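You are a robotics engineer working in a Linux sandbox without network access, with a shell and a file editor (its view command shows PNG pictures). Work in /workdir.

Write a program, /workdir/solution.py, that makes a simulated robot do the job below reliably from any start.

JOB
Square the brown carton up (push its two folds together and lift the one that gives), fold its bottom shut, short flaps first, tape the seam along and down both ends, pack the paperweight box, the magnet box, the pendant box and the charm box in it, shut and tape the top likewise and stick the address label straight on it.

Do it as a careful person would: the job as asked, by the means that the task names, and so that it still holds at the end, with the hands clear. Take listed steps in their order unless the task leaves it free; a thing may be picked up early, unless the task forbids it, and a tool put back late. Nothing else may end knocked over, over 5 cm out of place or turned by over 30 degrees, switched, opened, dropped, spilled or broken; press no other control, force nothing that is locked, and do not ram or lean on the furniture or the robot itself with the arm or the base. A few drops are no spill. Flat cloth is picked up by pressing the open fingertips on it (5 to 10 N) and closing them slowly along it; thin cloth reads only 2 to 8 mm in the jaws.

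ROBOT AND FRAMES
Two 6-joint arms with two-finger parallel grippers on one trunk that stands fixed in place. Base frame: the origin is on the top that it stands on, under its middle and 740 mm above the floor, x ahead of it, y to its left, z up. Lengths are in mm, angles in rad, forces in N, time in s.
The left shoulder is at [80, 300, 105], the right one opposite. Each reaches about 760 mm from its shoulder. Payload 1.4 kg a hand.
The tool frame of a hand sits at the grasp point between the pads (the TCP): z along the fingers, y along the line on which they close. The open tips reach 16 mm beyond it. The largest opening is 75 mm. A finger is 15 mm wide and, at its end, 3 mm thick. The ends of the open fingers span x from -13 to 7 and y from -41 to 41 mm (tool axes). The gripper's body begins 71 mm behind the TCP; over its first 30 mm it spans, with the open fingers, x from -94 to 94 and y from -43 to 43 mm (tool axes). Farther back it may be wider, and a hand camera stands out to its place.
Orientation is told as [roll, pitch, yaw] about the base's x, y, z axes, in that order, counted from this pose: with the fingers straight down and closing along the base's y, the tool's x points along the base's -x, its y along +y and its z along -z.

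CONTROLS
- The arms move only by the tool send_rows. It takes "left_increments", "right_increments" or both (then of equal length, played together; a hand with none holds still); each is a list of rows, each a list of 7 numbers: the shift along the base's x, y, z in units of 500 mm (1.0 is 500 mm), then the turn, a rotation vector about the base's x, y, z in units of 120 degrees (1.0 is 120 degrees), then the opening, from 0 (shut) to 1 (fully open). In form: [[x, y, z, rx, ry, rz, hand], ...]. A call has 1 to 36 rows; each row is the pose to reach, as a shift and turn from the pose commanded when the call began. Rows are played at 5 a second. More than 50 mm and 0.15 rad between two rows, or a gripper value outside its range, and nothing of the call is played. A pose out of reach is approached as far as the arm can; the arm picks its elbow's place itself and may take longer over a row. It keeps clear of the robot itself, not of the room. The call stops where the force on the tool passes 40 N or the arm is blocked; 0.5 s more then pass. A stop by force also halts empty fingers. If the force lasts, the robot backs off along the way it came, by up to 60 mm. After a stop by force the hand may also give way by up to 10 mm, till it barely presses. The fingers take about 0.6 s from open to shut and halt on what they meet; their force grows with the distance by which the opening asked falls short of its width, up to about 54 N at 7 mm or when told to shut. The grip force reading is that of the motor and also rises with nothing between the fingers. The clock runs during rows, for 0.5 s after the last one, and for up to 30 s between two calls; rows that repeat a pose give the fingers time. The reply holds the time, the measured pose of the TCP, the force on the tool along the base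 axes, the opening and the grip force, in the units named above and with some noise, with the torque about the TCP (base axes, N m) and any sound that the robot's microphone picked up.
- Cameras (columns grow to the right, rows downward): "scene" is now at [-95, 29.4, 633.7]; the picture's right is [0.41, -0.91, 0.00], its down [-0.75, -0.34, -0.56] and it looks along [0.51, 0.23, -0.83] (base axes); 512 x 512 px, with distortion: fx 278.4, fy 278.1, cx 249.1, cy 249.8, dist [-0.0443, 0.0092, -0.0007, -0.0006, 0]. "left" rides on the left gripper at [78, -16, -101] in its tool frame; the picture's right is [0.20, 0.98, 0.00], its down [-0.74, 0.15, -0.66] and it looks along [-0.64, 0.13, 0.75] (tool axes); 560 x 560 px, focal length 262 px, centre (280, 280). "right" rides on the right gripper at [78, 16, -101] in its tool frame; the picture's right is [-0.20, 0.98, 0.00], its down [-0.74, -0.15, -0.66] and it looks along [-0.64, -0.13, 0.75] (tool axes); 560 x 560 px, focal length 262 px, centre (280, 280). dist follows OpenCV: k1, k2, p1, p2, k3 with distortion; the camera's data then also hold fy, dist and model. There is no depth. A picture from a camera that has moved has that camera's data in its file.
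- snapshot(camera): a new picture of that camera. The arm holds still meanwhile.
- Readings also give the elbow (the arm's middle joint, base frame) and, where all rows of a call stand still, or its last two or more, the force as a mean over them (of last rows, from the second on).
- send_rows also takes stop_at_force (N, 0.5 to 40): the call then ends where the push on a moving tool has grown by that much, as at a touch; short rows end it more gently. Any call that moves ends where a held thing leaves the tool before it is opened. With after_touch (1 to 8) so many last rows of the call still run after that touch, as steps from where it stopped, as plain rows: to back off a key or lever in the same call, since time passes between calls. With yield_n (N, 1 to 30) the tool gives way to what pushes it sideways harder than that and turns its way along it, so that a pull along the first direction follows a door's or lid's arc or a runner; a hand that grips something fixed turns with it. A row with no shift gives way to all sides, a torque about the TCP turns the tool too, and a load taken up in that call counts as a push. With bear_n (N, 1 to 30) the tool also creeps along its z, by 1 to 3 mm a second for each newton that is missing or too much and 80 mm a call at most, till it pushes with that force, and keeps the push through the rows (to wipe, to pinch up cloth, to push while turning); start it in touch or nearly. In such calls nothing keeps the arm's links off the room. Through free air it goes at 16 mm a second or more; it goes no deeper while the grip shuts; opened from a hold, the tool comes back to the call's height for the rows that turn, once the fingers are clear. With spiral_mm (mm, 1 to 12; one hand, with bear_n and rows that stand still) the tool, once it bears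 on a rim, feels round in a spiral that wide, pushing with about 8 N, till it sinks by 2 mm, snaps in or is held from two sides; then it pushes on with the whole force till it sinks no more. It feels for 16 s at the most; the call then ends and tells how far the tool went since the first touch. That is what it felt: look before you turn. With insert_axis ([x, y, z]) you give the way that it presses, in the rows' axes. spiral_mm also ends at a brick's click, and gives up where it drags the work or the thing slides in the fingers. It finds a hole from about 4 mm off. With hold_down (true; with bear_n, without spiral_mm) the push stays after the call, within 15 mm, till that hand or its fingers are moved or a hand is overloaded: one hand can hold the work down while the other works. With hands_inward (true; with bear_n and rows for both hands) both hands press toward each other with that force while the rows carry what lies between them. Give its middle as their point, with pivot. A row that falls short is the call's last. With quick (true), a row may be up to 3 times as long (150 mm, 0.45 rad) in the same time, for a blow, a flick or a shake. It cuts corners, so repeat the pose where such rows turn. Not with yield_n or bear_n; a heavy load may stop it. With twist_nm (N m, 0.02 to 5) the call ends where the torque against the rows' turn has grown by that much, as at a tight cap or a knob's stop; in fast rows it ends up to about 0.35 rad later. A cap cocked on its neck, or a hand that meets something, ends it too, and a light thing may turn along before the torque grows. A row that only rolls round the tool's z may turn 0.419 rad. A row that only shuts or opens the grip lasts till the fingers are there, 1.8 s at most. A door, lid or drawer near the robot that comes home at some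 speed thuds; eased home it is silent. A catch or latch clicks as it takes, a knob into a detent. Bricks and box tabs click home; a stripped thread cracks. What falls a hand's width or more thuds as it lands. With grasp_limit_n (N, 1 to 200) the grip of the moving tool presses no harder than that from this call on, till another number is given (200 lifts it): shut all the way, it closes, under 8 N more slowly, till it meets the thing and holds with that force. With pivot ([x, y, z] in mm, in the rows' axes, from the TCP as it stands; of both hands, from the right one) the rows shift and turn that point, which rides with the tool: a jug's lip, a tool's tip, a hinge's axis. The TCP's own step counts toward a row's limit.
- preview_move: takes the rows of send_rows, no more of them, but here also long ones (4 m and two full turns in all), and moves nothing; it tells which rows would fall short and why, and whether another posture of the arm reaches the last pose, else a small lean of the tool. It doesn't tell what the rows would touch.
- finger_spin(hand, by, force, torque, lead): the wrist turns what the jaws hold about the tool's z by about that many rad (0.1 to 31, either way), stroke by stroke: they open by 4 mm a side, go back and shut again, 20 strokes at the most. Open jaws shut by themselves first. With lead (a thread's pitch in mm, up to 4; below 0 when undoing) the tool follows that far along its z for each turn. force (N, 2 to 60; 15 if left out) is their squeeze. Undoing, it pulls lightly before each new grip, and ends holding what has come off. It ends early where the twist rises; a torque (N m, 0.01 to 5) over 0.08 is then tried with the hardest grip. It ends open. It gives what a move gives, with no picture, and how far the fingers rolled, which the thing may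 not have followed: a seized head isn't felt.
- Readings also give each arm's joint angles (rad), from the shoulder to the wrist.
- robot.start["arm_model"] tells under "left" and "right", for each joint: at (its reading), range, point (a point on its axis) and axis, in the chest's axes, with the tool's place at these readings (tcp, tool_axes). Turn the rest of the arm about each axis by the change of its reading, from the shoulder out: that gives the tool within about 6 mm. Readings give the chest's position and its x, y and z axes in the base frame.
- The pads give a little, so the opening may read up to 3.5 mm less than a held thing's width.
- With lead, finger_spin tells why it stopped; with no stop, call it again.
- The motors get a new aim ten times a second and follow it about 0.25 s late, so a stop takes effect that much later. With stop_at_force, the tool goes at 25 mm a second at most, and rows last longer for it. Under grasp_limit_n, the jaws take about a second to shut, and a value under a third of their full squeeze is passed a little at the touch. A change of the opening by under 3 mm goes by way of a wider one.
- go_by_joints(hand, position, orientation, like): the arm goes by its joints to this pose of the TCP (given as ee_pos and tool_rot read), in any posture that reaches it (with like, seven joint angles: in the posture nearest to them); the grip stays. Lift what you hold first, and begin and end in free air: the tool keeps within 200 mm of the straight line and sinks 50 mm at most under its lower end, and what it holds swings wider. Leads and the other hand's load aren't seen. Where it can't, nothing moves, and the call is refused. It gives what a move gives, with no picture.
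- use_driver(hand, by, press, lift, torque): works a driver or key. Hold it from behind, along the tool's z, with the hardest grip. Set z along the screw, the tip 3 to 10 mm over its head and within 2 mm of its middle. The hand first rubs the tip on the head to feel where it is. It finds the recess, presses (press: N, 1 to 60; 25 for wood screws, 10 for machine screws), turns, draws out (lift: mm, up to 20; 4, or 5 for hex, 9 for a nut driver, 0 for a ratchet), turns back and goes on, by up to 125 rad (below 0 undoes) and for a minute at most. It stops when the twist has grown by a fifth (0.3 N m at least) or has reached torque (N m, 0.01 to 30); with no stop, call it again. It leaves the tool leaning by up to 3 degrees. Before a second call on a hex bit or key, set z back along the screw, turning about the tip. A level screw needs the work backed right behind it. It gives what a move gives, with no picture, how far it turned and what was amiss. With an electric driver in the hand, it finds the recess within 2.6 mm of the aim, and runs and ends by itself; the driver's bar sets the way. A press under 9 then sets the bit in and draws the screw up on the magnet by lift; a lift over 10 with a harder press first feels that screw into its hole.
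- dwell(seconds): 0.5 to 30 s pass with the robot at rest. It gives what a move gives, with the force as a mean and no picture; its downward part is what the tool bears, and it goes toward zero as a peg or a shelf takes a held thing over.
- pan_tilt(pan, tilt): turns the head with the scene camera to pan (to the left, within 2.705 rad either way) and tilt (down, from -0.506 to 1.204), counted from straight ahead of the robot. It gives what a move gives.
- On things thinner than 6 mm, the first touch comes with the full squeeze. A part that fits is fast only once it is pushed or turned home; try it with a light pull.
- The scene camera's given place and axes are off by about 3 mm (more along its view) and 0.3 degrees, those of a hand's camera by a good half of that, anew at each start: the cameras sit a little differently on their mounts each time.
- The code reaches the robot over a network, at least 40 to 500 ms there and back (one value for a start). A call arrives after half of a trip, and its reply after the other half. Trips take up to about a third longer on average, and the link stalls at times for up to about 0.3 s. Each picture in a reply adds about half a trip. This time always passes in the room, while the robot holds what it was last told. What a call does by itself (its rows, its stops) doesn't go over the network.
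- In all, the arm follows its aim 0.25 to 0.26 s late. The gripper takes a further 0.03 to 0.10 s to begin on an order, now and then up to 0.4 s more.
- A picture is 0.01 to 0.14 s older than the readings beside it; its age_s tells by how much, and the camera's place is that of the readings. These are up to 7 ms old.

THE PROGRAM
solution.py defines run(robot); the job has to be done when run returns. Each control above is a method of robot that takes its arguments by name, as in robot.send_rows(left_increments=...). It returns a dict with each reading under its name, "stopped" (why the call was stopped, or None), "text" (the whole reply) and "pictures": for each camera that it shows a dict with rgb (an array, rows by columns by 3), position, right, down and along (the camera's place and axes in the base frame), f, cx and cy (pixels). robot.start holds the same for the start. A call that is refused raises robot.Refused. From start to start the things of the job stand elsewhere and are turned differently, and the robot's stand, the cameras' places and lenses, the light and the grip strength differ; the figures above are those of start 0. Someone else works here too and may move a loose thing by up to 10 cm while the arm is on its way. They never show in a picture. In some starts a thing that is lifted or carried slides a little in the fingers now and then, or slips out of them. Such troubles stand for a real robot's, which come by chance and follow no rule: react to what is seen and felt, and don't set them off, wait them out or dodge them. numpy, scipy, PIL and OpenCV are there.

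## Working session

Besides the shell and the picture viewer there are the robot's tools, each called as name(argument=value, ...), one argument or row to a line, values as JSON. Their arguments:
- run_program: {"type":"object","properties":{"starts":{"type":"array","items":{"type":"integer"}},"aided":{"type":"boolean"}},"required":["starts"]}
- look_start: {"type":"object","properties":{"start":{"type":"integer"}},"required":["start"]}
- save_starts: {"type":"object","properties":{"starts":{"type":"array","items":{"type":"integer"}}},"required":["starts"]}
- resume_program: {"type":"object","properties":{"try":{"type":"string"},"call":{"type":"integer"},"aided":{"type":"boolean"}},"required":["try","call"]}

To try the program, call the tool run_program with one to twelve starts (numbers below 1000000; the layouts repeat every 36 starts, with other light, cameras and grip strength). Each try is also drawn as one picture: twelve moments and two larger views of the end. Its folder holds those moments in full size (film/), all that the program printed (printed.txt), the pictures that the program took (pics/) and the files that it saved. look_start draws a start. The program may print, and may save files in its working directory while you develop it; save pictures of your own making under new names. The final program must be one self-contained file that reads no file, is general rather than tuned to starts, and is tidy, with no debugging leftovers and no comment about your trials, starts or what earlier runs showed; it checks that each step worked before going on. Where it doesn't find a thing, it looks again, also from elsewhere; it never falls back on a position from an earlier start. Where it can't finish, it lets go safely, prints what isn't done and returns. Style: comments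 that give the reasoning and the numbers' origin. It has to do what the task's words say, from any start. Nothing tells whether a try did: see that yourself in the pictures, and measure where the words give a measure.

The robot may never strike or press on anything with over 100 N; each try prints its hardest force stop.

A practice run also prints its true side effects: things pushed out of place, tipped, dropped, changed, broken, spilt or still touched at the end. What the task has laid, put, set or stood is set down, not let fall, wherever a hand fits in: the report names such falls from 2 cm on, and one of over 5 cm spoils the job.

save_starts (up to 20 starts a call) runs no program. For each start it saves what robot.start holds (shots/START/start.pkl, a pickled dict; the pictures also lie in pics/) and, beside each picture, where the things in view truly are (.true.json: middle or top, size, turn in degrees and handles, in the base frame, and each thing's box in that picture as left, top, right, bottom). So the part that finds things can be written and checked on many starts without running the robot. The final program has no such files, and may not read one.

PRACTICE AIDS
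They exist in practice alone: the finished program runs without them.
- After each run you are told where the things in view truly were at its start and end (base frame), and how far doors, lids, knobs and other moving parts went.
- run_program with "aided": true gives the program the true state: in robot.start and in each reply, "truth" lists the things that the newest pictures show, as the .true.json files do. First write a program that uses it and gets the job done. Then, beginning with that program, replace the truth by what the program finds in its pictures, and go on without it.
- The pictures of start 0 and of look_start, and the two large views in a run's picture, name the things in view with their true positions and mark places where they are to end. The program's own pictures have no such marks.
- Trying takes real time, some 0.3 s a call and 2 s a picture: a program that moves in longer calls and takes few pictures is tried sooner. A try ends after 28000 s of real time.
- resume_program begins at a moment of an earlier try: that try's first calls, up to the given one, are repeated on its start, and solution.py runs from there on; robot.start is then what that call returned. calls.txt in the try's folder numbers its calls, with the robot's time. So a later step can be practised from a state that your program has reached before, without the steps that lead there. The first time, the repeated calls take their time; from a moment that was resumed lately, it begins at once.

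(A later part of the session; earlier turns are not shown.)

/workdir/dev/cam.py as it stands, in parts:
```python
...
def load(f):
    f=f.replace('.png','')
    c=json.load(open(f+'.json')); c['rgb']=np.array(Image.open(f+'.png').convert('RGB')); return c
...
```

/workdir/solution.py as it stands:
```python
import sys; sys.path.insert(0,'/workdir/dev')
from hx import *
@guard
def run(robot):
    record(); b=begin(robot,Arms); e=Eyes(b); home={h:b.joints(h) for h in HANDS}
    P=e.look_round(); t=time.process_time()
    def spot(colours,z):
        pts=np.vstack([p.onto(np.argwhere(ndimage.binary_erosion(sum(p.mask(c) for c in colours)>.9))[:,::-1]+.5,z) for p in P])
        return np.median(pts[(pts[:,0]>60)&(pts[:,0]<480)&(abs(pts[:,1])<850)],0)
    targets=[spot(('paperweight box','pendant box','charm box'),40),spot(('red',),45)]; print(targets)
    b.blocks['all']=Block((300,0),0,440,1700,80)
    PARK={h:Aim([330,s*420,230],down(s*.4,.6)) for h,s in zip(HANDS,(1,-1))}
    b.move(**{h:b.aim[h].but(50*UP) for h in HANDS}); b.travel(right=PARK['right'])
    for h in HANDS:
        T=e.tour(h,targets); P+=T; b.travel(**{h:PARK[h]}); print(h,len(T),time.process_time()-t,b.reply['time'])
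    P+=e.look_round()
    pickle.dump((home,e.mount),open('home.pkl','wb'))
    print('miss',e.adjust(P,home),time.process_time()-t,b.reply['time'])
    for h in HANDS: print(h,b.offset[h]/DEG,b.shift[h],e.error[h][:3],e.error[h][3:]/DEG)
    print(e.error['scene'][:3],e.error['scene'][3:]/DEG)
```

```bash
cd /workdir/dev; cat dv.py; echo ------; cat hx.py; echo -----; cat t3.py; echo ------; cat mock.py; echo -----; cat k1.py; cat mont.py lastpics.py; cd ..; python3 tab.py | head -50
```

```text
"""dev harness: loads src/*.py into this namespace; checkpoints, truth"""
import glob,pickle,sys,os,time,traceback
for _f in sorted(glob.glob('/workdir/src/[a-z]_*.py')): exec(compile(open(_f).read(),_f,'exec'),globals())
np.set_printoptions(precision=1,suppress=True,linewidth=220)
class Spy:
    def __init__(s,robot,n=0,T=None):
        s._r=robot; s.start=robot.start; s.Refused=robot.Refused; s.n=n; s.T=T or {}; s.fresh={}; s.note(robot.start)
    def note(s,r):
        if r.get('pictures') or r is s.start:
            s.fresh={t['name'].replace('brown carton ',''):t for t in r.get('truth',[]) or []}; s.T.update(s.fresh)
    def __getattr__(s,name):
        def f(**kw):
            r=getattr(s._r,name)(**kw); s.n+=1; s.note(r)
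            ex=[l for l in r['text'].split('\n') if l and not l.startswith(('time','left_','right_','chest','head pan','left joints','right joints','stops so')) and 'changed by as much' not in l and name!='snapshot']
            if ex: print('  >>',s.n,' | '.join(ex)[:300])
            return r
        return f
def begin(robot,cls,resume=None):
    sys.stdout=open('log.txt','w',buffering=1)
    if resume:
        d=glob.glob(f'/workdir/runs/{int(resume[0]):03d}_*')[0]
        st=pickle.load(open(f'{d}/ck_{resume[1]}.pkl','rb'))
        spy=Spy(robot,st.pop('_n'),st.pop('_T')); b=cls.__new__(cls); b.__dict__.update(dict(offset={h:np.zeros(6) for h in HANDS},held=dict.fromkeys(HANDS,np.zeros((0,4))),blocks={},shift={h:np.zeros(3) for h in HANDS})); b.__dict__.update(st); b.robot=spy; BASE.update({h:NOMINAL_BASE[h]+b.shift[h] for h in HANDS})
    else: b=cls(Spy(robot))
    return b
def ck(b,name):
    d={k:v for k,v in b.__dict__.items() if k!='robot' and not callable(v)}; d['_n']=b.robot.n; d['_T']=b.robot.T
    pickle.dump(d,open(f'ck_{name}.pkl','wb')); print('CHECKPOINT',name,'call',b.robot.n,'t',b.reply['time'])
def show(b,*hs,tag=''):
    for h in hs or HANDS:
        a=b.aim[h]; p=b.point(h,a.at)
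        print(f' [{b.robot.n}] {tag} {h[0]} at',p,'off',p-a.p,turn_of(b.axes(h)@a.R.T)/DEG,'F',b.force(h),'gap',b.gap(h))
def snap(b,cam='scene'): return b.robot.snapshot(camera=cam)['pictures'][cam]
def angles(b,tag='',cam='scene'):
    snap(b,cam); T=b.robot.fresh
    c=T.get('brown carton',{})
    print('   ANG',tag,' '.join(''.join(x[0] for x in k.split()[:2])+f"={t['now']:.0f}" for k,t in sorted(T.items()) if 'now' in t),'| front',c.get('centre'),c.get('yaw'),c.get('tilt'),'inside',T.get('inside',{}).get('top'),T.get('inside',{}).get('yaw'))
def tr(b,*names,cam='scene'):
    if cam: snap(b,cam)
    for k,t in b.robot.fresh.items():
        if any(n in k for n in names): print('   ',k,{a:v for a,v in t.items() if a not in('name','box','size','moves','shut_open')})
def guard(f):
    def g(robot):
        try: f(robot)
        except Exception: traceback.print_exc(file=sys.stdout)
    return g
def fixcam(c,h,off,q=None):
    """hand picture's camera corrected by joint offsets (tool pose recovered from the camera's own data)"""
    s=1 if h=='left' else -1
    M=np.column_stack([unit(vec(s*.2,.98,0)),unit(vec(-.74,s*.15,-.66)),unit(vec(-.64,s*.13,.75))]); M=Rotation.from_matrix(M).as_matrix()
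    A=np.column_stack([c['right'],c['down'],c['along']]); R=A@M.T; o=vec(78,-16*s,-101); p=np.array(c['position'])-R@o
    q=joints_for(h,p,R)[0]; p2,R2=chain(h,q+off)[:2]; A2=R2@M
    return dict(c,position=p2+R2@o,right=A2[:,0],down=A2[:,1],along=A2[:,2])
------
"""harness for the full program: records pictures with truth, checkpoints"""
from dv import *
import dv
from PIL import Image
def record():
    look=Eyes.look
    def f(self,camera):
        p=look(self,camera); r=self.arms.robot
        d={k:v for k,v in p.__dict__.items() if k!='log'}; d.update(truth=dict(r.fresh),all=dict(r.T),n=r.n,tag=[x.name for x in traceback.extract_stack()[:-1] if '/src/' in x.filename],tool={h:chain(h,self.arms.joints(h))[:2] for h in HANDS})
        pickle.dump(d,open('looks.pkl','ab')); return p
    Eyes.look=f
def rundirs(run): return sorted(glob.glob(f'/workdir/runs/{int(run):03d}_*'),key=lambda d:int(d.split('start')[-1]))
def looks(d,sel=None):
    out=[]; F=[f for f in sorted(glob.glob(d+'/pics/*.png'),key=lambda f:int(os.path.basename(f).split('_')[0])) if not os.path.basename(f).startswith('000')]
    with open(d+'/looks.pkl','rb') as fh:
        for i,f in enumerate(F):
            try: m=pickle.load(fh)
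            except EOFError: break
            assert m['camera'] in f,(f,m['camera'])
            if sel and not sel(m): continue
            p=Picture.__new__(Picture); p.__dict__.update(m); p.file=f; p.i=i; p.rgb=np.array(Image.open(f).convert('RGB'))
            p.log=np.log(cv2.GaussianBlur(p.rgb.astype(np.float32),(0,0),.6)+4); out.append(p)
    return out
def outline(p,parts,col=(0,255,0),im=None,z=1):
    im=cv2.resize(p.rgb,None,fx=z,fy=z,interpolation=cv2.INTER_CUBIC) if im is None else im
    for part in parts: cv2.polylines(im,[cv2.convexHull(((p.pixels(part)*z-.5)*16).astype(np.int32))],True,col,1,cv2.LINE_AA,4)
    return im
def sheet(ims,cols=4,size=400,out='/workdir/pics/m.png',names=None):
    ims=[cv2.resize(a,(size,int(size*a.shape[0]/a.shape[1])),interpolation=cv2.INTER_AREA if a.shape[1]>size else cv2.INTER_CUBIC) for a in ims]; h=max(a.shape[0] for a in ims); cols=min(cols,len(ims))
    S=np.zeros((h*((len(ims)+cols-1)//cols),size*cols,3),np.uint8)
    for i,a in enumerate(ims):
        if names: cv2.putText(a,str(names[i]),(3,14),0,.5,(255,0,255),1)
        S[i//cols*h:i//cols*h+a.shape[0],i%cols*size:i%cols*size+size]=a
    Image.fromarray(S).save(out)
-----
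from hx import *
placed=pickle.load(open('placed80.pkl','rb')); ims=[]; names=[]
def err(x,t,per=2*np.pi): return (np.r_[x[:2]-t[:2],wrap(x[2]-t[2],per)/DEG]).round(1).tolist()
for d in rundirs(80):
    s=int(d.split('start')[-1])
    if s not in placed: continue
    P=looks(d)
    for p,(a,b) in zip(P,placed[s]): p.position,p.axes=a,b
    T=P[-1].all; S=[p for p in P if p.camera=='scene']; t0=time.time()
    E=table_edges(S); W=(0,E[0]+30,E[1],E[2]); print(s,'table',E,end=' ')
    z=vec(0,0,0)
    t=T['inside']; a=t['yaw']*DEG; tc=np.r_[(vec(*t['top'][:2],0)-45.5*heading(a-np.pi/2)+70*heading(a))[:2],a]
    g=T['red tape gun']; tg=vec(*g['centre'][:2],g['yaw']*DEG); g=T['address label']; tl=vec(*g['centre'][:2],g['yaw']*DEG-np.pi/2)
    gun=search(S,45,[('red',GUN_RED,[])],W); gun,m=fit(S,'red',gun_shape,gun,(1,1,.008)); print('gun',err(gun,tg),round(m,2),end=' ')
    lab=search(S,75,[('white',label_shape(z),[]),('dark',feeder_shape(z),label_shape(z))],W); l0=lab; lab,m=fit(S,'white',label_shape,lab,(1,1,.02),cells=(4,2)); print('lab',err(lab,tl),round(m,2),end=' ')
    roll=[at(gun)+GUN_ROLL@turn(gun[2]*UP).T]
    G={}
    for n in GOODS:
        x=search(S,40,[(n,good_shape(np.r_[z,8]),[])],W); x,m=fit(S,n,lambda x:good_shape(np.r_[x,8]),x,(1,1,.03),cells=(5,2)); G[n]=np.r_[x,8]; print(n[:3],err(x,vec(*T[n]['centre'][:2],T[n]['yaw']*DEG),np.pi/2),round(m,2),end=' ')
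    goods=[good_shape(x)[0] for x in G.values()]
    x=search(S,8,[('wood',board_shape(z),[])],W); bo,m=fit(S,'wood',board_shape,x,(1,1,.008),goods)
    if 'goods board' in T: print('board',err(bo,vec(*T['goods board']['centre'][:2],T['goods board']['yaw']*DEG),np.pi/2),round(m,2),end=' ')
    x=search(S,10,[('card',flat_shape(z),[])],W); x,m=fit(S,'card',flat_shape,x,(1,1,.006),goods+roll+board_shape(bo)); sd,dep=slot_side(S,x); x[2]+=np.pi*(sd<0); print('flat',err(x,tc),round(m,2),(dep*100).round(),round(time.time()-t0,1))
    pts=grid(-100,650,-950,950,0,2.5); im=np.zeros(pts.shape); w=np.zeros(pts.shape[:2])+1e-3
    for p in S: k=p.sample(1-p.robot(),pts); im+=p.sample(p.rgb,pts)*k[...,None]; w+=k
    im=np.ascontiguousarray((im/w[...,None]).astype(np.uint8)); f=lambda x,y:(int((y+950)/2.5),int((x+100)/2.5)); cv2.rectangle(im,f(-100,E[1]),f(E[0],E[2]),(0,255,0),1); ims.append(im[::-1,::-1].copy()); names.append(s)
sheet(ims,cols=3,size=600,names=names)
------
"""dry run of solution.py with a perfectly tracking robot and frozen truth: catches reach/syntax errors"""
import sys,os,re; sys.path.insert(0,'/workdir/dev')
import dv; from dv import *
src=open('/workdir/solution.py').read()
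class Fake:
    class Refused(Exception): pass
    def __init__(s):
        m=re.search(r"begin\(robot,\w+,\((\d+),'(\w+)'\)",src)
        st=pickle.load(open(glob.glob(f'/workdir/runs/{int(m[1]):03d}_*/ck_{m[2]}.pkl')[0],'rb'))
        s.r=dict(st['reply']); s.truth=list(st['_T'].values()); s.pose={h:chain(h,st['sent'][h]-st.get('offset',dict(left=0,right=0))[h])[:2] for h in HANDS}; s.start=s.rep()
    def rep(s,**k): return dict(s.r,text='',stopped=None,truth=s.truth,**k)
    def set(s,h,p,R): s.pose[h]=p,R; s.r[h+'_ee_pos']=list(p); s.r[h+'_tool_rot']=Rotation.from_matrix(R@POINTING_DOWN).as_euler('xyz')
    def send_rows(s,**k):
        for h in HANDS:
            if h+'_increments' in k:
                r=np.array(k[h+'_increments'][-1]); p,R=s.pose[h]; s.set(h,p+500*r[:3],turn(r[3:6]*120*DEG)@R); s.r[h+'_gripper_width']=75*r[6]; n=len(k[h+'_increments'])
        s.r['time']+=n/5+.8; return s.rep()
    def snapshot(s,camera): return s.rep(pictures={camera:None})
    def __getattr__(s,n): return lambda **k:s.rep()
if len(sys.argv)>1:
    import ex2; D=eval('dict('+sys.argv[1]+')')
    def tb(b,**k):
        v=D.get(sys._getframe(1).f_code.co_name,list(D.values())[0]); return vec(*v[:3]),frame(-UP if v[2]>100 else UP,heading(v[3]*DEG))
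    for m in list(sys.modules.values()):
        if getattr(m,'true_box',None): m.true_box=tb
os.makedirs('/tmp/mock',exist_ok=True); os.chdir('/tmp/mock'); g={}; exec(compile(src,'solution.py','exec'),g); g['run'](Fake())
sys.stdout=sys.__stdout__; t=open('log.txt').read(); i=t.find('Traceback'); print('MOCK',t[i:][-700:] if i>=0 else 'ok '+t[-150:])
-----
from hx import *
class R: start=pickle.load(open('/workdir/shots/13/start.pkl','rb'))
b=Arms(R)
def aim(h,T,half,phi,sl,a=0):
    s=1 if h=='left' else -1; e,n=heading(a),heading(a+np.pi/2); sl=sl*DEG
    return Aim(T+s*(half+7.5*abs(np.sin(sl)))*n,turn(phi*DEG*n)@frame(-s*n*np.cos(sl)+e*np.sin(sl),e),40)
def ev(h,T,half,phi,sl):
    s=1 if h=='left' else -1; A=aim(h,T,half,phi,sl); q,m=joints_for(h,A.p-A.R@A.at,A.R)
    B=b.balls(h,q,40); c=b.clearances(h,q,MAST_BALLS,40); H=B[10:-8]
    wall=(s*(H[:,1]-T[1])-half-H[:,3])[np.hypot(H[:,0]-T[0],H[:,2]-T[2])-H[:,3]<160].min()
    return m,c[0],c[3],c[4],wall
for h,y in (('left',0),('left',-130),('right',0),('right',-130)):
  for x in (300,340):
    print(h,'y',y,'x',x)
    for z,phis in ((100,(110,130,150,170,190,210)),(135,(20,40,60,80,100,120))):
        row=''
        for phi in phis:
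            E=[(min(v[0]*200,v[2],v[3]+20,v[4]+5,30)+.1*v[1],sl,v) for sl in range(-45,50,5) for v in [ev(h,vec(x,y,z),104,phi,sl)]]
            sc,sl,v=max(E); row+=f' | {phi}: sl{sl} m{v[0]:.2f} z{v[1]:.0f} s{min(v[2],v[3]+20):.0f} w{v[4]:.0f}'
        print('   z',z,row)
import sys
from PIL import Image, ImageDraw
def mont(files,out='/workdir/pics/m.png',cols=3,size=560,crop=None):
    n=len(files); cols=min(cols,n); rows=(n+cols-1)//cols
    ims=[Image.open(f).convert('RGB') for f in files]
    if crop: ims=[a.crop(crop) for a in ims]
    h=int(size*ims[0].height/ims[0].width)
    im=Image.new('RGB',(size*cols,h*rows))
    for j,(f,a) in enumerate(zip(files,ims)):
        a=a.resize((size,h),Image.LANCZOS); ImageDraw.Draw(a).text((4,4),'/'.join(f.split('/')[-3:]),fill=(255,0,0))
        im.paste(a,(size*(j%cols),h*(j//cols)))
    im.save(out)
if __name__=='__main__':
    a=sys.argv[1:]; kw={}
    while a and '=' in a[0]:
        k,v=a.pop(0).split('='); kw[k]=v if k=='out' else eval(v)
    mont(a,**kw)
import sys,glob,os
sys.path.insert(0,'/workdir/dev')
from mont import mont
# usage: lastpics.py run# sel [kw]; sel: python slice or list over non-start pictures, optional cam=
a=sys.argv[1:]; d=sorted(glob.glob('/workdir/runs/*'))[-1] if a[0]=='-' else glob.glob(f'/workdir/runs/{int(a[0]):03d}_*')[0]
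kw={k:v for k,v in (x.split('=') for x in a[2:])}; cam=kw.pop('cam','')
f=[x for x in sorted(glob.glob(d+f'/pics/*{cam}.png')) if not os.path.basename(x).startswith('000')]
sel=eval('f['+a[1]+']') if ':' in a[1] else [f[int(i)] for i in a[1].split(',')]
mont(sel,**{k:(v if k=='out' else eval(v)) for k,v in kw.items()}); print(len(f),[os.path.basename(x) for x in sel])
0 C (254,231,74) 99 [188.0, 128.0] G (175,523,29) 176 L (318,682,75) 81 B (248,-72,4) -163 [54.0, 54.0, 40.0] [('left wall', 2.0), ('back wall', 178.0)] [0.424, 0.972] [0.2, 0.1, 105.2] [-95.   29.4 633.7]
1 C (307,225,74) 119 [188.0, 128.0] G (254,518,29) -178 L (277,712,75) 128 B (277,-170,4) -107 [54.0, 54.0, 40.0] [('left wall', 2.0), ('back wall', 178.0)] [0.38, 1.15] [-0.1, -0.1, 105.2] [-104.7   22.1  622.1]
2 C (346,175,74) 94 [188.0, 128.0] G (224,468,29) -176 L (319,660,75) 121 B (302,-94,4) 102 [54.0, 54.0, 40.0] [('back wall', 178.0), ('left wall', 2.0)] [0.398, 1.105] [0.1, 0.1, 104.9] [-102.1   24.3  624.9]
3 C (233,-157,74) -169 [188.0, 128.0] G (227,92,29) -177 L (239,286,75) 65 B (267,-506,4) -174 [54.0, 54.0, 40.0] [('back wall', 178.0)] [-0.236, 1.145] [0.0, -0.3, 105.1] [-101.8  -13.9  622.3]
4 C (272,210,74) 90 [188.0, 128.0] G (192,535,29) 180 L (258,675,75) 90 B (210,-145,4) -91 [54.0, 54.0, 40.0] [('back wall', 178.0), ('left wall', 2.0)] [0.387, 1.072] [-0.1, -0.2, 105.0] [-99.8  24.6 627. ]
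5 C (269,225,74) 92 [188.0, 128.0] G (175,533,29) -179 L (282,682,75) 85 B (284,-1,4) 2 [54.0, 54.0, 40.0] [('back wall', 178.0), ('left wall', 2.0)] [0.443, 1.073] [0.1, -0.3, 104.9] [-101.4   27.9  626.9]
6 C (268,227,74) 97 [188.0, 128.0] G (174,530,29) -173 L (247,696,75) 72 B (262,-33,4) -23 [54.0, 54.0, 40.0] [('left wall', 2.0), ('back wall', 178.0)] [0.489, 0.904] [0.2, -0.2, 104.9] [-93.6  35.4 638.8]
7 C (297,210,74) 92 [188.0, 128.0] G (187,518,29) 175 L (243,685,75) 84 B (233,-108,4) 65 [54.0, 54.0, 40.0] [('back wall', 178.0), ('left wall', 2.0)] [0.433, 1.159] [0.1, 0.0, 105.1] [-106.5   24.8  621.5]
8 C (293,163,74) 99 [188.0, 128.0] G (200,472,29) 176 L (308,623,75) 89 B (251,-95,4) 74 [54.0, 54.0, 40.0] [('back wall', 178.0), ('left wall', 2.0)] [0.342, 1.052] [-0.1, 0.0, 105.0] [-97.4  22.2 628.3]
9 C (279,205,74) 91 [188.0, 128.0] G (180,514,29) -178 L (266,705,75) 108 B (212,-32,4) 96 [54.0, 54.0, 40.0] [('back wall', 178.0), ('left wall', 2.0)] [0.473, 1.023] [0.1, -0.0, 104.8] [-99.2  31.1 630.3]
10 C (319,-189,74) 176 [188.0, 128.0] G (219,-23,29) 174 L (331,150,75) 105 B - [54.0, 54.0, 40.0] [('left wall', 2.0), ('back wall', 178.0)] [-0.445, 0.942] [-0.1, -0.1, 105.0] [-94.  -31.5 635.9]
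11 C (244,206,74) 77 [188.0, 128.0] G (130,521,29) -178 L (237,704,75) 82 B (190,-58,4) 79 [54.0, 54.0, 40.0] [('back wall', 178.0), ('left wall', 2.0)] [0.557, 1.045] [0.1, 0.1, 105.0] [-103.3   35.3  628.7]
12 C (272,210,74) 90 [188.0, 128.0] G (192,535,29) 180 L (258,675,75) 90 B (253,-38,4) 79 [54.0, 54.0, 40.0] [('back wall', 178.0), ('left wall', 2.0)] [0.518, 1.101] [0.1, -0.0, 105.0] [-105.3   31.3  625. ]
13 C (292,-181,74) 98 [188.0, 128.0] G (208,115,29) -175 L (277,312,75) 121 B - [54.0, 54.0, 40.0] [('left wall', 2.0), ('back wall', 178.0)] [-0.262, 0.883] [0.0, 0.0, 104.9] [-86.2 -19.8 640.3]
14 C (272,210,74) 90 [188.0, 128.0] G (192,535,29) 180 L (258,675,75) 90 B (176,-37,4) -179 [54.0, 54.0, 40.0] [('back wall', 178.0), ('left wall', 2.0)] [0.532, 1.077] [0.0, 0.0, 105.1] [-104.3   32.9  626.6]
15 C (279,216,74) 98 [188.0, 128.0] G (175,518,29) 175 L (256,685,75) 99 B (243,-76,4) -166 [54.0, 54.0, 40.0] [('back wall', 178.0), ('left wall', 2.0)] [0.496, 0.983] [-0.1, 0.1, 105.1] [-97.8  33.6 632.9]
16 C (302,-388,74) 87 [188.0, 128.0] G (242,-15,29) 180 L (308,125,75) 90 B - [54.0, 54.0, 40.0] [('back wall', 178.0), ('left wall', 2.0)] [-0.469, 1.093] [-0.0, 0.0, 104.7] [-103.2  -28.8  625.6]
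17 C (384,217,74) 100 [188.0, 128.0] G (299,517,29) -176 L (298,688,75) 72 B (214,-33,4) -178 [54.0, 54.0, 40.0] [('back wall', 178.0), ('left wall', 2.0)] [0.463, 0.942] [-0.1, -0.0, 104.8] [-94.5  32.6 635.9]
18 C (290,201,74) 71 [188.0, 128.0] G - L (251,690,75) 100 B (244,-94,4) -68 [54.0, 54.0, 40.0] [('back wall', 178.0), ('left wall', 2.0)] [0.45, 0.923] [0.2, -0.0, 104.9] [-93.2  32.4 637.3]
19 C (284,143,74) 101 [188.0, 128.0] G (214,436,29) -178 L (242,586,75) 76 B (257,-150,4) 156 [54.0, 54.0, 40.0] [('back wall', 178.0), ('left wall', 2.0)] [0.401, 1.031] [-0.1, 0.1, 104.9] [-97.7  26.4 629.6]
20 C (270,225,74) 106 [188.0, 128.0] G (224,533,29) -175 L (221,691,75) 85 B (191,-71,4) 105 [54.0, 54.0, 40.0] [('left wall', 2.0), ('back wall', 178.0)] [0.532, 1.121] [0.1, -0.0, 105.0] [-106.8   31.3  623.9]
21 C (317,215,74) 101 [188.0, 128.0] G (302,518,29) -177 L (346,689,75) 82 B (354,-43,4) -107 [54.0, 54.0, 40.0] [('back wall', 178.0), ('left wall', 2.0)] [0.396, 1.079] [-0.0, -0.1, 105.1] [-100.4   24.9  626.5]
22 C (282,-338,74) 82 [188.0, 128.0] G (225,-15,29) 180 L (324,129,75) 85 B - [54.0, 54.0, 40.0] [('back wall', 178.0), ('left wall', 2.0)] [-0.49, 0.848] [-0.1, -0.0, 105.0] [-91.  -36.9 643. ]
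23 C (305,196,74) 76 [188.0, 128.0] G (169,523,29) -180 L (306,704,75) 101 B (230,-54,4) -173 [54.0, 54.0, 40.0] [('back wall', 178.0), ('left wall', 2.0)] [0.482, 0.915] [0.1, -0.1, 104.9] [-93.9  34.7 637.9]
24 C (271,214,74) 102 [188.0, 128.0] G (194,521,29) -168 L (302,705,75) 84 B (229,-134,4) -167 [54.0, 54.0, 40.0] [('left wall', 2.0), ('back wall', 178.0)] [0.41, 1.131] [0.1, 0.1, 105.0] [-104.1   24.3  623.2]
25 C (264,166,74) 98 [188.0, 128.0] G (189,509,29) -178 L (274,691,75) 99 B (207,-115,4) -172 [54.0, 54.0, 40.0] [('back wall', 178.0), ('left wall', 2.0)] [0.401, 0.979] [0.0, 0.1, 105.1] [-94.7  27.8 633.2]
26 C (272,210,74) 90 [188.0, 128.0] G (192,535,29) 180 L (258,675,75) 90 B (263,-83,4) 73 [54.0, 54.0, 40.0] [('back wall', 178.0), ('left wall', 2.0)] [0.457, 1.004] [0.0, -0.1, 105.1] [-97.7  30.7 631.6]
27 C (248,231,74) 92 [188.0, 128.0] G (165,537,29) -179 L (312,691,75) 94 B (182,-68,4) -2 [54.0, 54.0, 40.0] [('back wall', 178.0), ('left wall', 2.0)] [0.48, 1.079] [0.1, 0.0, 105.2] [-102.8   29.8  626.5]
28 C (235,188,74) 103 [188.0, 128.0] G (152,472,29) 177 L (230,631,75) 58 B (249,-68,4) -90 [54.0, 54.0, 40.0] [('back wall', 178.0), ('left wall', 2.0)] [0.466, 1.026] [0.0, 0.0, 105.1] [-99.3  30.5 630. ]
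29 C (322,-340,74) 90 [188.0, 128.0] G (242,-15,29) 180 L (308,125,75) 90 B - [54.0, 54.0, 40.0] [('left wall', 2.0), ('back wall', 178.0)] [-0.428, 0.892] [-0.2, 0.0, 105.0] [-90.8 -31.5 639.6]
30 C (284,191,74) 74 [188.0, 128.0] G (209,521,29) 174 L (197,679,75) 89 B (244,-59,4) -115 [54.0, 54.0, 40.0] [('back wall', 178.0), ('left wall', 2.0)] [0.464, 0.993] [-0.0, -0.0, 105.0] [-97.3  31.3 632.3]
31 C (241,210,74) 91 [188.0, 128.0] G (191,519,29) -177 L (219,705,75) 93 B (260,-116,4) -53 [54.0, 54.0, 40.0] [('back wall', 178.0), ('left wall', 2.0)] [0.469, 1.079] [-0.0, 0.1, 105.2] [-102.2   29.3  626. ]
32 C (273,-322,74) 129 [188.0, 128.0] G (254,-20,29) -175 L (324,153,75) 90 B - [54.0, 54.0, 40.0] [('left wall', 2.0), ('back wall', 178.0)] [-0.449, 0.976] [0.1, -0.0, 105.1] [-95.9 -30.8 633.4]
33 C (242,202,74) 92 [188.0, 128.0] G (188,516,29) 171 L (209,712,75) 109 B (229,-85,4) -157 [54.0, 54.0, 40.0] [('back wall', 178.0), ('left wall', 2.0)] [0.51, 1.11] [-0.1, 0.1, 105.0] [-105.5   30.5  624.5]
34 C (252,348,74) 173 [188.0, 128.0] G (212,504,29) 179 L (231,680,75) 75 B (252,-120,4) -159 [54.0, 54.0, 40.0] [('left wall', 2.0), ('back wall', 178.0)] [0.394, 0.979] [-0.1, -0.0, 104.9] [-94.5  27.4 633.3]
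35 C (304,192,74) 76 [188.0, 128.0] G (192,520,29) -175 L (250,705,75) 101 B (234,-76,4) 146 [54.0, 54.0, 40.0] [('back wall', 178.0), ('left wall', 2.0)] [0.466, 0.92] [-0.0, -0.1, 104.9] [-93.5  33.5 637.6]
36 C (254,231,74) 99 [188.0, 128.0] G (175,523,29) 176 L (318,682,75) 81 B (248,-72,4) -163 [54.0, 54.0, 40.0] [('left wall', 2.0), ('back wall', 178.0)] [0.452, 1.035] [0.1, 0.1, 105.0] [-99.3  29.4 629.3]
37 C (307,225,74) 119 [188.0, 128.0] G (254,518,29) -178 L (277,712,75) 128 B (277,-170,4) -107 [54.0, 54.0, 40.0] [('left wall', 2.0), ('back wall', 178.0)] [0.36, 0.927] [-0.1, -0.0, 105.0] [-90.7  26.1 637. ]
38 C (346,175,74) 94 [188.0, 128.0] G (224,468,29) -176 L (319,660,75) 121 B (302,-94,4) 102 [54.0, 54.0, 40.0] [('back wall', 178.0), ('left wall', 2.0)] [0.396, 0.848] [-0.0, 0.2, 105.0] [-87.8  30.1 643. ]
39 C (233,-157,74) -169 [188.0, 128.0] G (227,92,29) -177 L (239,286,75) 65 B (267,-506,4) -174 [54.0, 54.0, 40.0] [('back wall', 178.0)] [-0.208, 1.093] [-0.1, -0.2, 105.0] [-97.8 -13.2 625.6]
```

```bash
cd /workdir/dev; cat ex2.py; cat $(ls -d ../runs/032* | head -1)/solution.py; cat $(ls -d ../runs/032* | head -1)/log.txt | tail -40; cat ../runs/069*/solution.py ../runs/070*/solution.py ../runs/072*/solution.py; cat ../runs/034*/solution.py
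```

```text
from ex1 import *
from geo import *
def true_box(b,cam='scene',say=True):
    """centre, axes: ex right wall -> left wall, ey front -> back, ez toward top flaps"""
    snap(b,cam); T=b.robot.fresh; M=[];P=[]
    th=[T[k]['now'] if k!='back wall' else 180-T[k]['now'] for k in('left wall','right wall','back wall') if k in T][0]*DEG
    s=71.5*vec(-np.cos(th),np.sin(th),0)
    PARTS={'brown carton':('centre',-s),'back wall':('centre',s),'left wall':('centre',101.5*X),'right wall':('centre',-101.5*X)}
    for e,z in(('top',UP),('bottom',-UP)):
        PARTS.update({f'front {e} flap':('pivot',-s+50*z),f'back {e} flap':('pivot',s+50*z),f'left {e} flap':('pivot',101.5*X+47*z),f'right {e} flap':('pivot',-101.5*X+47*z)})
    for k,(key,m) in PARTS.items():
        if k in T: M.append(m); P.append(T[k][key])
    M=np.array(M,float);P=np.array(P,float)
    R=Rotation.align_vectors(P-P.mean(0),M-M.mean(0))[0].as_matrix(); C=P.mean(0)-R@M.mean(0)
    if say: print('   BOX',C.round(),'ex',np.round(R[:,0]*100),'ez',np.round(R[:,2]*100),'th',round(th/DEG),' '.join(''.join(x[0] for x in k.split()[:2])+f"={t['now']:.0f}" for k,t in sorted(T.items()) if 'flap' in k and abs(t['now'])>2))
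    return C,R
SQ={'left':down(-10*DEG,50*DEG,-70*DEG),'right':down(0,60*DEG,60*DEG)}
def tips(T,n,half,f,R=SQ): return {h:Aim(T+s*half*n,R[h],0,-s*f*n) for h,s in zip(HANDS,(1,-1))}
def take(b,T,n,half,f=5):
    b.move(**{h:a.but(90*UP) for h,a in tips(T,n,half+30,0).items()},by_joints=True,speed=220)
    b.move(**tips(T,n,half+15,0)); b.move(**tips(T,n,half,2),speed=60)
    half=(b.point('left')-b.point('right'))@n/2
    b.move(**tips(T,n,half,f)); show(b); print('half',half); return half
def path(b,pts,half,f,speed=100):
    W=[tips(T,n,half,f) for T,n in pts]; b.move(**{h:[w[h] for w in W] for h in HANDS},speed=speed)
def let_go(b,T,n,half):
    b.move(**tips(T,n,half+30,0),speed=80)
def rep(b):
    C,R=true_box(b); print('    tips in box',*[((b.point(h)-C)@R).round() for h in HANDS],'F',*[b.force(h) for h in HANDS])
def rollA(b,f=6,bias=18):
    C,R=true_box(b); n=unit(R[:,0]*np.sign(R[1,0])*207+bias*UP); T=C-36*R[:,2]-28*UP
    half=take(b,T,n,104,f); rep(b)
    def N(rho): return unit(207*Y+bias*(turn(-rho*DEG*Y)@UP))
    path(b,[(vec(350,-120,T[2]+3),N(0))],half,f); rep(b)
    for x,z,rho in((350,100,22),(340,140,48),(325,160,80),(315,166,90)):
        path(b,[(vec(x,-120,z),N(rho))],half,f); rep(b)
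    path(b,[(vec(315,-120,152),N(90))],half,f,60); rep(b)
    let_go(b,vec(315,-120,156),N(90),half); true_box(b)
def slide(b,to,z=135,f=4):
    C,R=true_box(b); n=R[:,0]*np.sign(R[1,0]); T=vec(C[0],C[1],z)+35*heading(angle_of(n)-np.pi/2); to=(to[0]+35,to[1])
    b.move(**tips(T,n,125,0)); b.move(**tips(T,n,104,2),speed=60); half=(b.point('left')-b.point('right'))@n/2
    b.move(**tips(T,n,half,f)); path(b,[(vec(*to,z),Y)],half,f); rep(b); let_go(b,vec(*to,z),Y,half)
def shorts(b,top=115,hold=10,zh=47):
    C,R=true_box(b); n=R[:,0]*np.sign(R[1,0]); a=angle_of(n)-np.pi/2
    def at(phi,f=0,off=0,rho=48):
        W={}; p=phi*DEG
        for h,s in zip(HANDS,(1,-1)):
            out=s*np.cos(p)*n+np.sin(p)*UP; P=C+s*101.5*n+zh*UP+rho*(-s*np.sin(p)*n+np.cos(p)*UP)+(3+off)*out-(np.interp(phi,(0,90),(10,28)))*heading(a)
            inw=np.interp(phi,(0,90,135),(50,18,-3))*DEG; fw=np.interp(phi,(0,60,90,135),(35,20,8,0) if h=='right' else (0,0,0,0))*DEG
            z=unit(-UP-s*n*np.tan(inw)+heading(a)*np.tan(fw)); W[h]=leaned(h,Aim(P,frame(z,-heading(a)),0,-f*out))
        return W
    def go(*ws,**k): b.move(**{h:[w[h] for w in ws] for h in HANDS},**k)
    go(at(0,0,22),by_joints=True); go(at(0,0),at(20,2),at(45,2.5),speed=70); rep(b)
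    go(at(70,2.5),at(90,2.5),speed=70); rep(b); show(b)
    go(at(top,2.5),speed=70); rep(b); show(b)
    b.call('dwell',seconds=hold); rep(b)
    go(at(100),at(85),at(60),speed=60); rep(b); go(at(30,0,30)); rep(b)
def leaned(h,a,want=.12):
    """lean the tool outward till the wrist pitch is in range"""
    for d in range(0,70,2):
        R=turn(-d*DEG*heading(bearing(h,a.p)+np.pi/2))@a.R; q,m=joints_for(h,a.p-R@a.at,R)
        if HIGH[3]-q[3]>want and q[2]>.35: break
    return a.but(R=R)
def yaw_by_flap(b,to):
    C,R=true_box(b); n=R[:,0]*np.sign(R[1,0]); a=angle_of(n)-np.pi/2; C=C*vec(1,1,0)
    def at(C,a,g): return Aim(C+71.5*heading(a)+212*UP,down(a-np.pi/2,50*DEG),g)
    b.move(right=b.aim['right'].but(-70*Y+20*UP),left=b.aim['left'].but(60*UP+30*Y))
    b.move(left=at(C,a,60).back(70),by_joints=True); b.move(left=at(C,a,60),speed=100); b.grip('left',0); show(b,'left')
    b.move(left=[at(C+t*(vec(*to,0)-C),a+t*(np.pi/2-a),0) for t in(.25,.5,.75,1)]); rep(b); show(b,'left')
    b.grip('left',50); b.move(left=b.aim['left'].back(70)); rep(b)
def longs(b,top=95,f=3.5):
    C,R=true_box(b); n=R[:,1]*np.sign(R[1,1]); a=angle_of(n)-np.pi/2
    def at(phi,f=0,off=0,rho=48):
        W={}; p=phi*DEG
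        for h,s in zip(HANDS,(1,-1)):
            out=s*np.cos(p)*n+np.sin(p)*UP; P=C+s*71.5*n+50*UP+rho*(-s*np.sin(p)*n+np.cos(p)*UP)+(3+off)*out
            inw=np.interp(phi,(0,90),(55,40))*DEG; fw=np.interp(phi,(0,90),(35,20) if h=='right' else (0,0))*DEG
            z=unit(-UP-s*n*np.tan(inw)+heading(a)*np.tan(fw)); W[h]=leaned(h,Aim(P,frame(z,-heading(a)),0,-f*out))
        return W
    def go(*ws,**k): b.move(**{h:[w[h] for w in ws] for h in HANDS},**k)
    go(at(0,0,25),by_joints=True); go(at(0,0),at(15,f),speed=70); rep(b); go(at(40,f),speed=70); rep(b)
    go(at(70,f),at(top,f),speed=70); rep(b); show(b)
    go(at(85),at(60),speed=60); rep(b); go(at(30,0,30)); rep(b)
import sys; sys.path.insert(0,'/workdir/dev')
from ex2 import *
@guard
def run(robot):
    b=begin(robot,Arms,(25,'sq'))
    rollA(b); ck(b,'stand')
   BOX [ 294. -192.   74.] ex [  -3. -100.    0.] ez [-100.    3.    0.] th 84 
 [63]  l at [329.4 -90.7  58.3] off [-4.7 -3.5  3.9] [-1.  -0.1 -1.1] F [-1.8  6.7 -0.5] gap 0.0
 [63]  r at [ 324.1 -293.3   38.8] off [-2.7  5.2  2. ] [1.4 1.1 0. ] F [ 0.9 -6.  -0.8] gap 0.1
half 106.08165039416231
   BOX [ 292. -200.   76.] ex [  -3. -100.   -0.] ez [-100.    3.   -3.] th 103 
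    tips in box [-111.  -19.  -33.] [ 92. -38. -33.] F [-1.8  6.7 -0.5] [ 0.9 -6.  -0.8]
   BOX [ 314. -133.   78.] ex [  -2. -100.    2.] ez [-100.    2.   -6.] th 113 
    tips in box [-112.  -18.  -33.] [ 87. -39. -33.] F [2.7 2.1 0.3] [ 2.9 -6.6 -1.6]
   BOX [ 304. -130.  114.] ex [  -5. -100.    2.] ez [-92.   3. -40.] th 113 
    tips in box [-113.  -20.  -31.] [ 86. -42. -33.] F [-0.4  4.8 -1.9] [-2.1 -3.2 -2.5]
   BOX [ 294. -128.  136.] ex [ -10. -100.   -0.] ez [-65.   6. -76.] th 114 
    tips in box [-113.  -18.  -28.] [ 85. -45. -31.] F [-0.1  3.3 -1.7] [ 0.  -1.6 -3.3]
   BOX [ 275. -124.  127.] ex [-30. -95.  -6.] ez [  -0.    6. -100.] th 111 
    tips in box [-112.  -10.  -28.] [ 72. -75. -35.] F [-2.2  4.2 -2.5] [ 0.4 -1.4 -3.3]
   BOX [ 268. -126.  135.] ex [-31. -94. -11.] ez [  5.  10. -99.] th 114 
    tips in box [-112.  -10.  -28.] [ 68. -73. -35.] F [2.9 0.3 1.9] [-0.3  0.3 -2.8]
   BOX [ 266. -127.  128.] ex [-30. -95.  -7.] ez [  -1.    8. -100.] th 114 
    tips in box [-113.  -10.  -28.] [ 69. -73. -35.] F [3.1 0.8 0.4] [-0.1 -1.4  0.9]
   BOX [ 262. -122.  122.] ex [-22. -98.  -0.] ez [   0.    0. -100.] th 92 
CHECKPOINT stand call 78 t 108.2
import sys; sys.path.insert(0,'/workdir/dev')
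from ex5 import *
@guard
def run(robot):
    b=begin(robot,Arms); T=b.robot.T
    k=[k for k in T if 'board' in k][0]; print(T[k]); c=vec(*T[k]['centre'][:2],8); a=wrap(T[k]['yaw']*DEG,np.pi/2)
    P=Aim(c,down(a),75); b.move(right=P.but(100*UP),by_joints=True); snap(b,'right'); b.move(right=P,speed=60); show(b,'right')
    for F in (4,8,14):
        b.move(right=P.but(push=-F*UP)); b.move(right=P.but(-40*Y,push=-F*UP),speed=40); show(b,'right'); tr(b,'board','box')
        P=P.but(p=vec(*b.point('right')[:2],8))
    b.move(right=P); b.move(right=P.but(100*UP))
import sys; sys.path.insert(0,'/workdir/dev')
from ex6 import *
@guard
def run(robot):
    b=begin(robot,Arms,(61,'flipped')); T=b.robot.T
    show(b); print(b.blocks.keys())
    b.move(left=b.aim['left'].but(120*UP+40*Y),right=b.aim['right'].but(60*UP-40*Y)); b.travel(left=Aim([330,330,220],down(-.2,.5),40))
    swing(b,(300,-20),58*DEG); ck(b,'swung')
    for name,s,x0,x1 in zip(NAMES,(1,1,-1,-1),(25,-42,25,-42),(25,-5,25,-5)):
        pick(b,name); put(b,name,s,x0,x1)
    C,a=box(b)
    for name in NAMES: where(b,name,C,a)
    ck(b,'packed')
import sys; sys.path.insert(0,'/workdir/dev')
from ex6 import *
@guard
def run(robot):
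    b=begin(robot,Arms,(70,'packed')); T=b.robot.T
    shorts2(b); ck(b,'shorts')
    b.move(left=b.aim['left'].but(40*UP+60*Y))
    swing(b,(300,-40),18*DEG,25); ck(b,'swung')
    longs3(b); ck(b,'longs')
import sys; sys.path.insert(0,'/workdir/dev')
from ex2 import *
@guard
def run(robot):
    b=begin(robot,Arms,(32,'stand'))
    slide(b,(320,-95)); ck(b,'placed'); shorts(b); ck(b,'shorts')
```

View /workdir/start0/pics/000_scene.png

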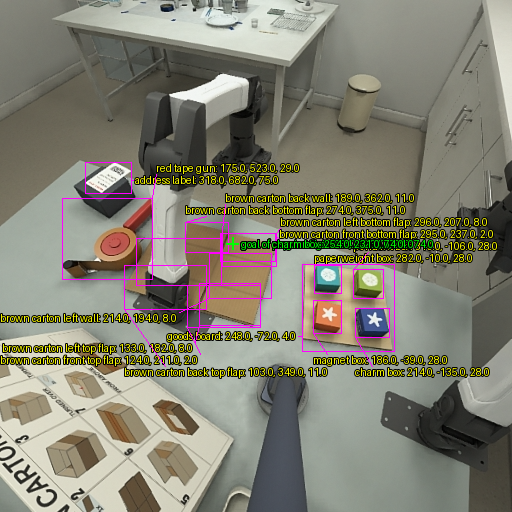

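```bash
cd /workdir; cat runs/025*/log.txt | cut -c1-200 | tail -70; cat runs/025*/solution.py; ls runs/079*/ runs/079*/film; python3 - <<'E'
import json
for t in json.load(open('/workdir/shots/0/pics/000_scene.true.json')) if 0 else []: print(t)
E
ls shots/0 shots/0/pics
```

```text
   ANG  bb=0 bt=0 bw=80 ft=0 lt=0 rb=0 rt=0 rw=100 | front [286.0, -163.0, 8.0] 92.0 2 inside None None
 [43]  l at [285.2 -84.8 123.4] off [ -1.6   9.1 -10.8] [2.  0.4 0.1] F [-2.9  6.5  1.6] gap 30.2
 [43]  r at [ 288.8 -265.5   11.2] off [-6.7 13.1  8. ] [4.  1.1 0.5] F [-0.8 -1.2 -0.7] gap 0.1
   ANG  bb=0 bt=0 bw=70 ft=0 lt=7 rb=0 rt=0 rw=110 | front [293.0, -163.0, 7.0] 88.0 3 inside None None
 [45]  l at [284.7 -85.1 123.2] off [ -2.2   8.8 -11. ] [2.1 0.5 0.1] F [-0.5  4.2  0.4] gap 30.3
 [45]  r at [ 301.  -405.4   66. ] off [0.9 3.2 2.8] [ 0.4 -0.3 -0.2] F [-1.6  4.5  0.1] gap 0.1
   ANG  bb=0 bt=0 bw=74 ft=0 lt=1 rb=0 rt=0 rw=106 | front [294.0, -168.0, 2.0] 87.0 0 inside None None
 [47]  l at [ 285.  -112.6  116. ] off [ -2.2   7.5 -11.9] [ 1.7  0.9 -0.1] F [-3.5  4.5 -0.9] gap 30.6
   ANG  bb=0 bt=0 bw=63 ft=0 lt=1 rb=0 rt=0 rw=117 | front [294.0, -172.0, 2.0] 87.0 0 inside None None
 [49]  l at [ 286.  -139.   101.3] off [ -1.9   6.8 -12.4] [ 1.7  0.5 -0.3] F [-2.3  4.5  0.5] gap 30.6
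   ANG  bb=0 bt=0 bw=50 ft=0 lt=1 rb=0 rt=0 rw=130 | front [294.0, -173.0, 2.0] 87.0 0 inside None None
 [51]  l at [ 290.1 -168.7   94.4] off [1.5 1.  1.9] [-0.8 -0.5 -0.1] F [-2.3  6.2  1.2] gap 30.6
   ANG  bb=0 bt=0 bw=45 ft=0 lt=1 rb=0 rt=0 rw=135 | front [299.0, -195.0, 2.0] 86.0 0 inside None None
 [53]  l at [283.5 -69.7 158.6] off [ 1.9 -3.8 -2.1] [ 0.1 -0.1  0.2] F [ 2.6 -3.2  0.7] gap 30.6
   ANG  bb=0 bt=0 bw=96 ft=0 lb=0 lt=1 rt=0 | front [294.0, -199.0, 2.0] 88.0 0 inside None None
   ANG  bb=0 bt=0 bw=96 ft=0 lb=0 lt=1 rb=0 rt=0 rw=84 | front [294.0, -199.0, 2.0] 88.0 0 inside None None
   ANG  bb=0 bt=0 bw=96 ft=0 lb=0 lt=1 rb=0 rt=0 rw=84 | front [294.0, -199.0, 2.0] 88.0 0 inside None None
CHECKPOINT sq call 58 t 90.7
import sys; sys.path.insert(0,'/workdir/dev')
from ex1 import *
@guard
def run(robot):
    b=begin(robot,Arms,(24,'up')); angles(b)
    overbend(b); ck(b,'sq')
runs/079_start13/:
calls.txt
ck_laid.pkl
ck_pinned.pkl
film
film.png
log.txt
pics
printed.txt
solution.py

runs/079_start13/film:
00_610s.png
01_611s.png
02_618s.png
03_620s.png
04_621s.png
05_628s.png
06_632s.png
07_635s.png
08_637s.png
09_640s.png
10_643s.png
11_643s.png
shots/0:
pics
start.pkl

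shots/0/pics:
000_left.json
000_left.png
000_left.true.json
000_right.json
000_right.png
000_right.true.json
000_scene.json
000_scene.png
000_scene.true.json
```

```bash
cd /workdir; cut -c1-150 runs/024*/log.txt | tail -42; cut -c1-130 runs/069*/log.txt | grep -v box | tail; grep -h "BOX\|tips" runs/061*/log.txt | cut -c1-150 | tail -22
```

```text
   ANG  fb=0 ft=0 lb=0 lt=0 lw=2 | front [285.0, -191.0, 2.0] 88.0 0 inside [330.0, -193.0, 74.0] 88.0
 [23]  l at [292.1  67.1   0.8] off [-1.7  4.3 -3.2] [1.  0.7 0.6] F [-0.5 -0.1 -0.4] gap 7.4
 [23]  r at [ 281.3 -308.8    2.5] off [ 0.3 -3.9  0.5] [-1.  -0.2 -0.1] F [-1.  -2.7  4.3] gap 0.0
 [24]  r at [ 278.3 -307.2    7.4] off [-3.1  1.6 -2.1] [ 0.   0.6 -0.2] F [-0.1  1.8 -0.8] gap 0.0
 [25]  r at [ 280.3 -301.4    5.3] off [-1.4 -2.6 -1.1] [-0.3  0.5 -0.1] F [ 0.4 -1.7 -0.5] gap 0.0
 [26]  l at [291.3  69.4  -0.6] off [-0.8  2.3 -1.4] [1.  0.6 0.6] F [-0.1  1.8  4.1] gap 6.7
 [26]  r at [ 295.4 -277.8    3.2] off [ 12.3 -19.   -2.4] [-3.8 -2.7 -0.8] F [ 0.6 -9.4  3.1] gap 0.0
 [27]  l at [291.3  69.4  -0.6] off [-0.8  2.3 -1.4] [1.  0.6 0.6] F [0.3 2.1 4. ] gap 6.8
 [27]  r at [ 295.6 -278.6    3.2] off [ 0.2 -0.8  0.8] [-0.7 -0.2 -0.4] F [-1.8 -0.3  4.6] gap 0.0
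   ANG  bb=0 bt=0 bw=178 fb=0 ft=0 lb=0 lt=0 lw=2 | front [295.0, -178.0, 2.0] 90.0 0 inside [340.0, -178.0, 74.0] 90.0
d0 348.0854216492279
12 theta 20.908526278671676
 [30]  l at [286.9  67.   20.8] off [-4.4 -2.4 -3.5] [-0.3  0.5 -0.7] F [-0.4  9.4 -1.1] gap 7.0
 [30]  r at [ 293.1 -275.2    4.7] off [-2.5  3.4  1.5] [0.8 0.5 0. ] F [-1.6 -9.6  0.9] gap 0.0
   ANG  bb=0 bt=0 bw=175 fb=0 ft=0 lb=0 lt=0 lw=5 | front [293.0, -177.0, 6.0] 91.0 2 inside [338.0, -180.0, 77.0] 91.0
16 theta 26.070821459230046
 [32]  l at [287.   65.3  23.8] off [-4.3 -4.1 -0.6] [-1.   0.4 -0.9] F [ 0.  12.1 -0.3] gap 6.7
 [32]  r at [ 292.3 -273.7    5.3] off [-3.3  4.9  2.1] [1.2 0.8 0. ] F [  0.3 -11.8  -1.4] gap 0.0
   ANG  bb=0 bt=0 bw=169 fb=0 ft=0 lb=0 lt=0 lw=11 rt=0 | front [293.0, -177.0, 2.0] 90.0 0 inside [337.0, -176.0, 74.0] 90.0
30 theta 45.561528106298994
 [34]  l at [290.4  39.7  82.3] off [ -0.3 -10.9   9. ] [-2.9 -1.6 -1.9] F [-0.7  9.9  2. ] gap 7.5
 [34]  r at [ 291.5 -273.4    5.7] off [-4.1  5.2  2.5] [1.4 0.8 0.3] F [-0.2 -9.8 -0.2] gap 0.0
   ANG  bb=0 bt=0 bw=139 fb=0 ft=0 lb=0 lt=0 lw=41 rt=0 | front [292.0, -175.0, 2.0] 90.0 0 inside [337.0, -174.0, 74.0] 90.0
50 theta 65.03168510356451
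 [36]  l at [286.9   8.9 115.7] off [ -2.7 -10.5   5.1] [-2.9 -0.8 -1.9] F [-3.3  4.6 -1.3] gap 7.5
 [36]  r at [ 289.6 -267.9    9.3] off [-5.9 10.7  6.1] [3.1 1.4 0.1] F [-0.3 -3.9 -0.2] gap 0.0
   ANG  bb=0 bt=0 bw=117 fb=0 ft=0 lb=0 lt=0 lw=63 rb=0 rt=0 | front [290.0, -167.0, 5.0] 90.0 2 inside None None
70 theta 82.81696757326053
 [38]  l at [285.  -28.1 132.2] off [-3.1 -5.5 -2.7] [-1.3 -0.3 -1.1] F [-1.5  3.8 -0.8] gap 7.5
 [38]  r at [ 289.2 -265.1   11.2] off [-6.3 13.5  8. ] [4.1 1.5 0.1] F [-0.3 -1.9 -1.2] gap 0.0
   ANG  bb=0 bt=0 bw=98 fb=0 ft=0 lb=0 lt=0 lw=82 rb=0 rt=0 rw=82 | front [289.0, -164.0, 7.0] 91.0 2 inside None None
90 theta 100.23135729277034
 [40]  l at [284.1 -71.7 137.1] off [-2.3 -1.2 -6.2] [ 0.3  0.1 -0.5] F [-0.4  3.1  0.2] gap 7.5
 [40]  r at [ 288.9 -265.1   11.1] off [-6.6 13.5  7.9] [4.1 1.5 0.1] F [-0.2 -0.3 -1.3] gap 0.0
   ANG  bb=0 bt=0 bw=80 fb=0 ft=0 lb=0 lt=0 lw=100 rb=0 rt=0 rw=100 | front [286.0, -163.0, 8.0] 92.0 2 inside None None
CHECKPOINT up call 41 t 65.4
{'name': 'goods board', 'centre': [248.0, -72.0, 4.0], 'size': [200.0, 200.0, 8.0], 'yaw': -163.0, 'tilt': 0, 'foot_top_z': [0.0, 
 [3]  r at [249.3 -71.3  30.3] off [ 1.3  0.7 22.3] [ 0.7 -0.4  0.1] F [ 2.1  2.7 14.4] gap 74.9
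 [5]  r at [ 243.3 -106.7    8.1] off [-4.7  5.3  0.1] [0.5 1.1 0.4] F [0.2 4.3 4.9] gap 74.7
    goods board {'centre': [249.0, -73.0, 4.0], 'yaw': -163.0, 'tilt': 0, 'foot_top_z': [0.0, 8.0]}
 [8]  r at [ 247.4 -135.4    8.2] off [ 4.1 11.3  0.2] [ 1.6 -0.8 -0.1] F [1.4 4.7 9.9] gap 74.8
    goods board {'centre': [252.0, -101.0, 4.0], 'yaw': -163.0, 'tilt': 0, 'foot_top_z': [0.0, 8.0]}
 [11]  r at [ 252.7 -163.3    7.5] off [ 5.3 12.  -0.5] [ 1.4 -0.9 -0.3] F [ 0.2  5.8 13.8] gap 74.6
    goods board {'centre': [257.0, -129.0, 4.0], 'yaw': -163.0, 'tilt': 0, 'foot_top_z': [0.0, 8.0]}
   BOX [315. -62. 122.] ex [97. 23.  0.] ez [   0.    0. -100.] th 88 bb=90 fb=90 rb=90
   BOX [316. -61. 122.] ex [97. 23.  0.] ez [  -0.    0. -100.] th 88 bb=90 fb=90 rb=90
    tips in box [ -7. -74.  16.] [-3. 75. 14.] F [-2.6 10.  -0.2] [ 4.3 -8.   0.4]
   BOX [336.   1. 185.] ex [100.  -4.  -2.] ez [  -2.   -3. -100.] th 88 bb=90 fb=90 rb=90
    tips in box [ -4. -75.  16.] [-2. 74. 13.] F [-1.   5.4 -3.6] [-0.4 -7.9 -1.7]
   BOX [344.  -1. 184.] ex [ 71.   2. -70.] ez [-70.   2. -71.] th 88 bb=90 fb=90 rb=90
    tips in box [ -1. -75.  18.] [-0. 74. 12.] F [-4.   6.2 -3.2] [-3.4 -5.7 -3.1]
   BOX [351.  -1. 178.] ex [  -0.    5. -100.] ez [-100.    4.    1.] th 88 bb=90 fb=90 lb=90 rb=90
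    tips in box [  2. -73.  17.] [-0. 74. 10.] F [2.5 9.9 0.3] [ 1.9 -9.8 -0.5]
   BOX [341.  -2. 168.] ex [-72.   4. -70.] ez [-70.   3.  72.] th 88 bb=90 fb=90 lb=90 rb=90
    tips in box [  3. -75.  12.] [-2. 73.  7.] F [ 2.7  6.2 -1.1] [ 4.1 -6.3 -2.3]
   BOX [331.  -1. 161.] ex [-100.    5.    2.] ez [  3.   3. 100.] th 88 bb=90 fb=90 rb=90
    tips in box [  2. -76.  13.] [-4. 74.  8.] F [-0.2  5.8 -2. ] [-0.5 -6.6 -3.7]
   BOX [318. -15.  88.] ex [-100.   -3.    1.] ez [  1.   1. 100.] th 88 bb=90 fb=90 rb=90
    tips in box [  3. -76.  12.] [-2. 75.  8.] F [ 2.7  7.6 -0.7] [ 0.3 -7.4  1.7]
   BOX [318. -15.  62.] ex [-100.   -4.   -0.] ez [ -0.   0. 100.] th 88 bb=90 fb=90 rb=90
    tips in box [  4. -76.  11.] [-1. 75.  8.] F [-2.3  9.2  3.2] [ 0.1 -7.2  3.6]
   BOX [316. -15.  52.] ex [-100.   -3.   -0.] ez [ -0.  -0. 100.] th 88 bb=90 fb=90 rb=90
```

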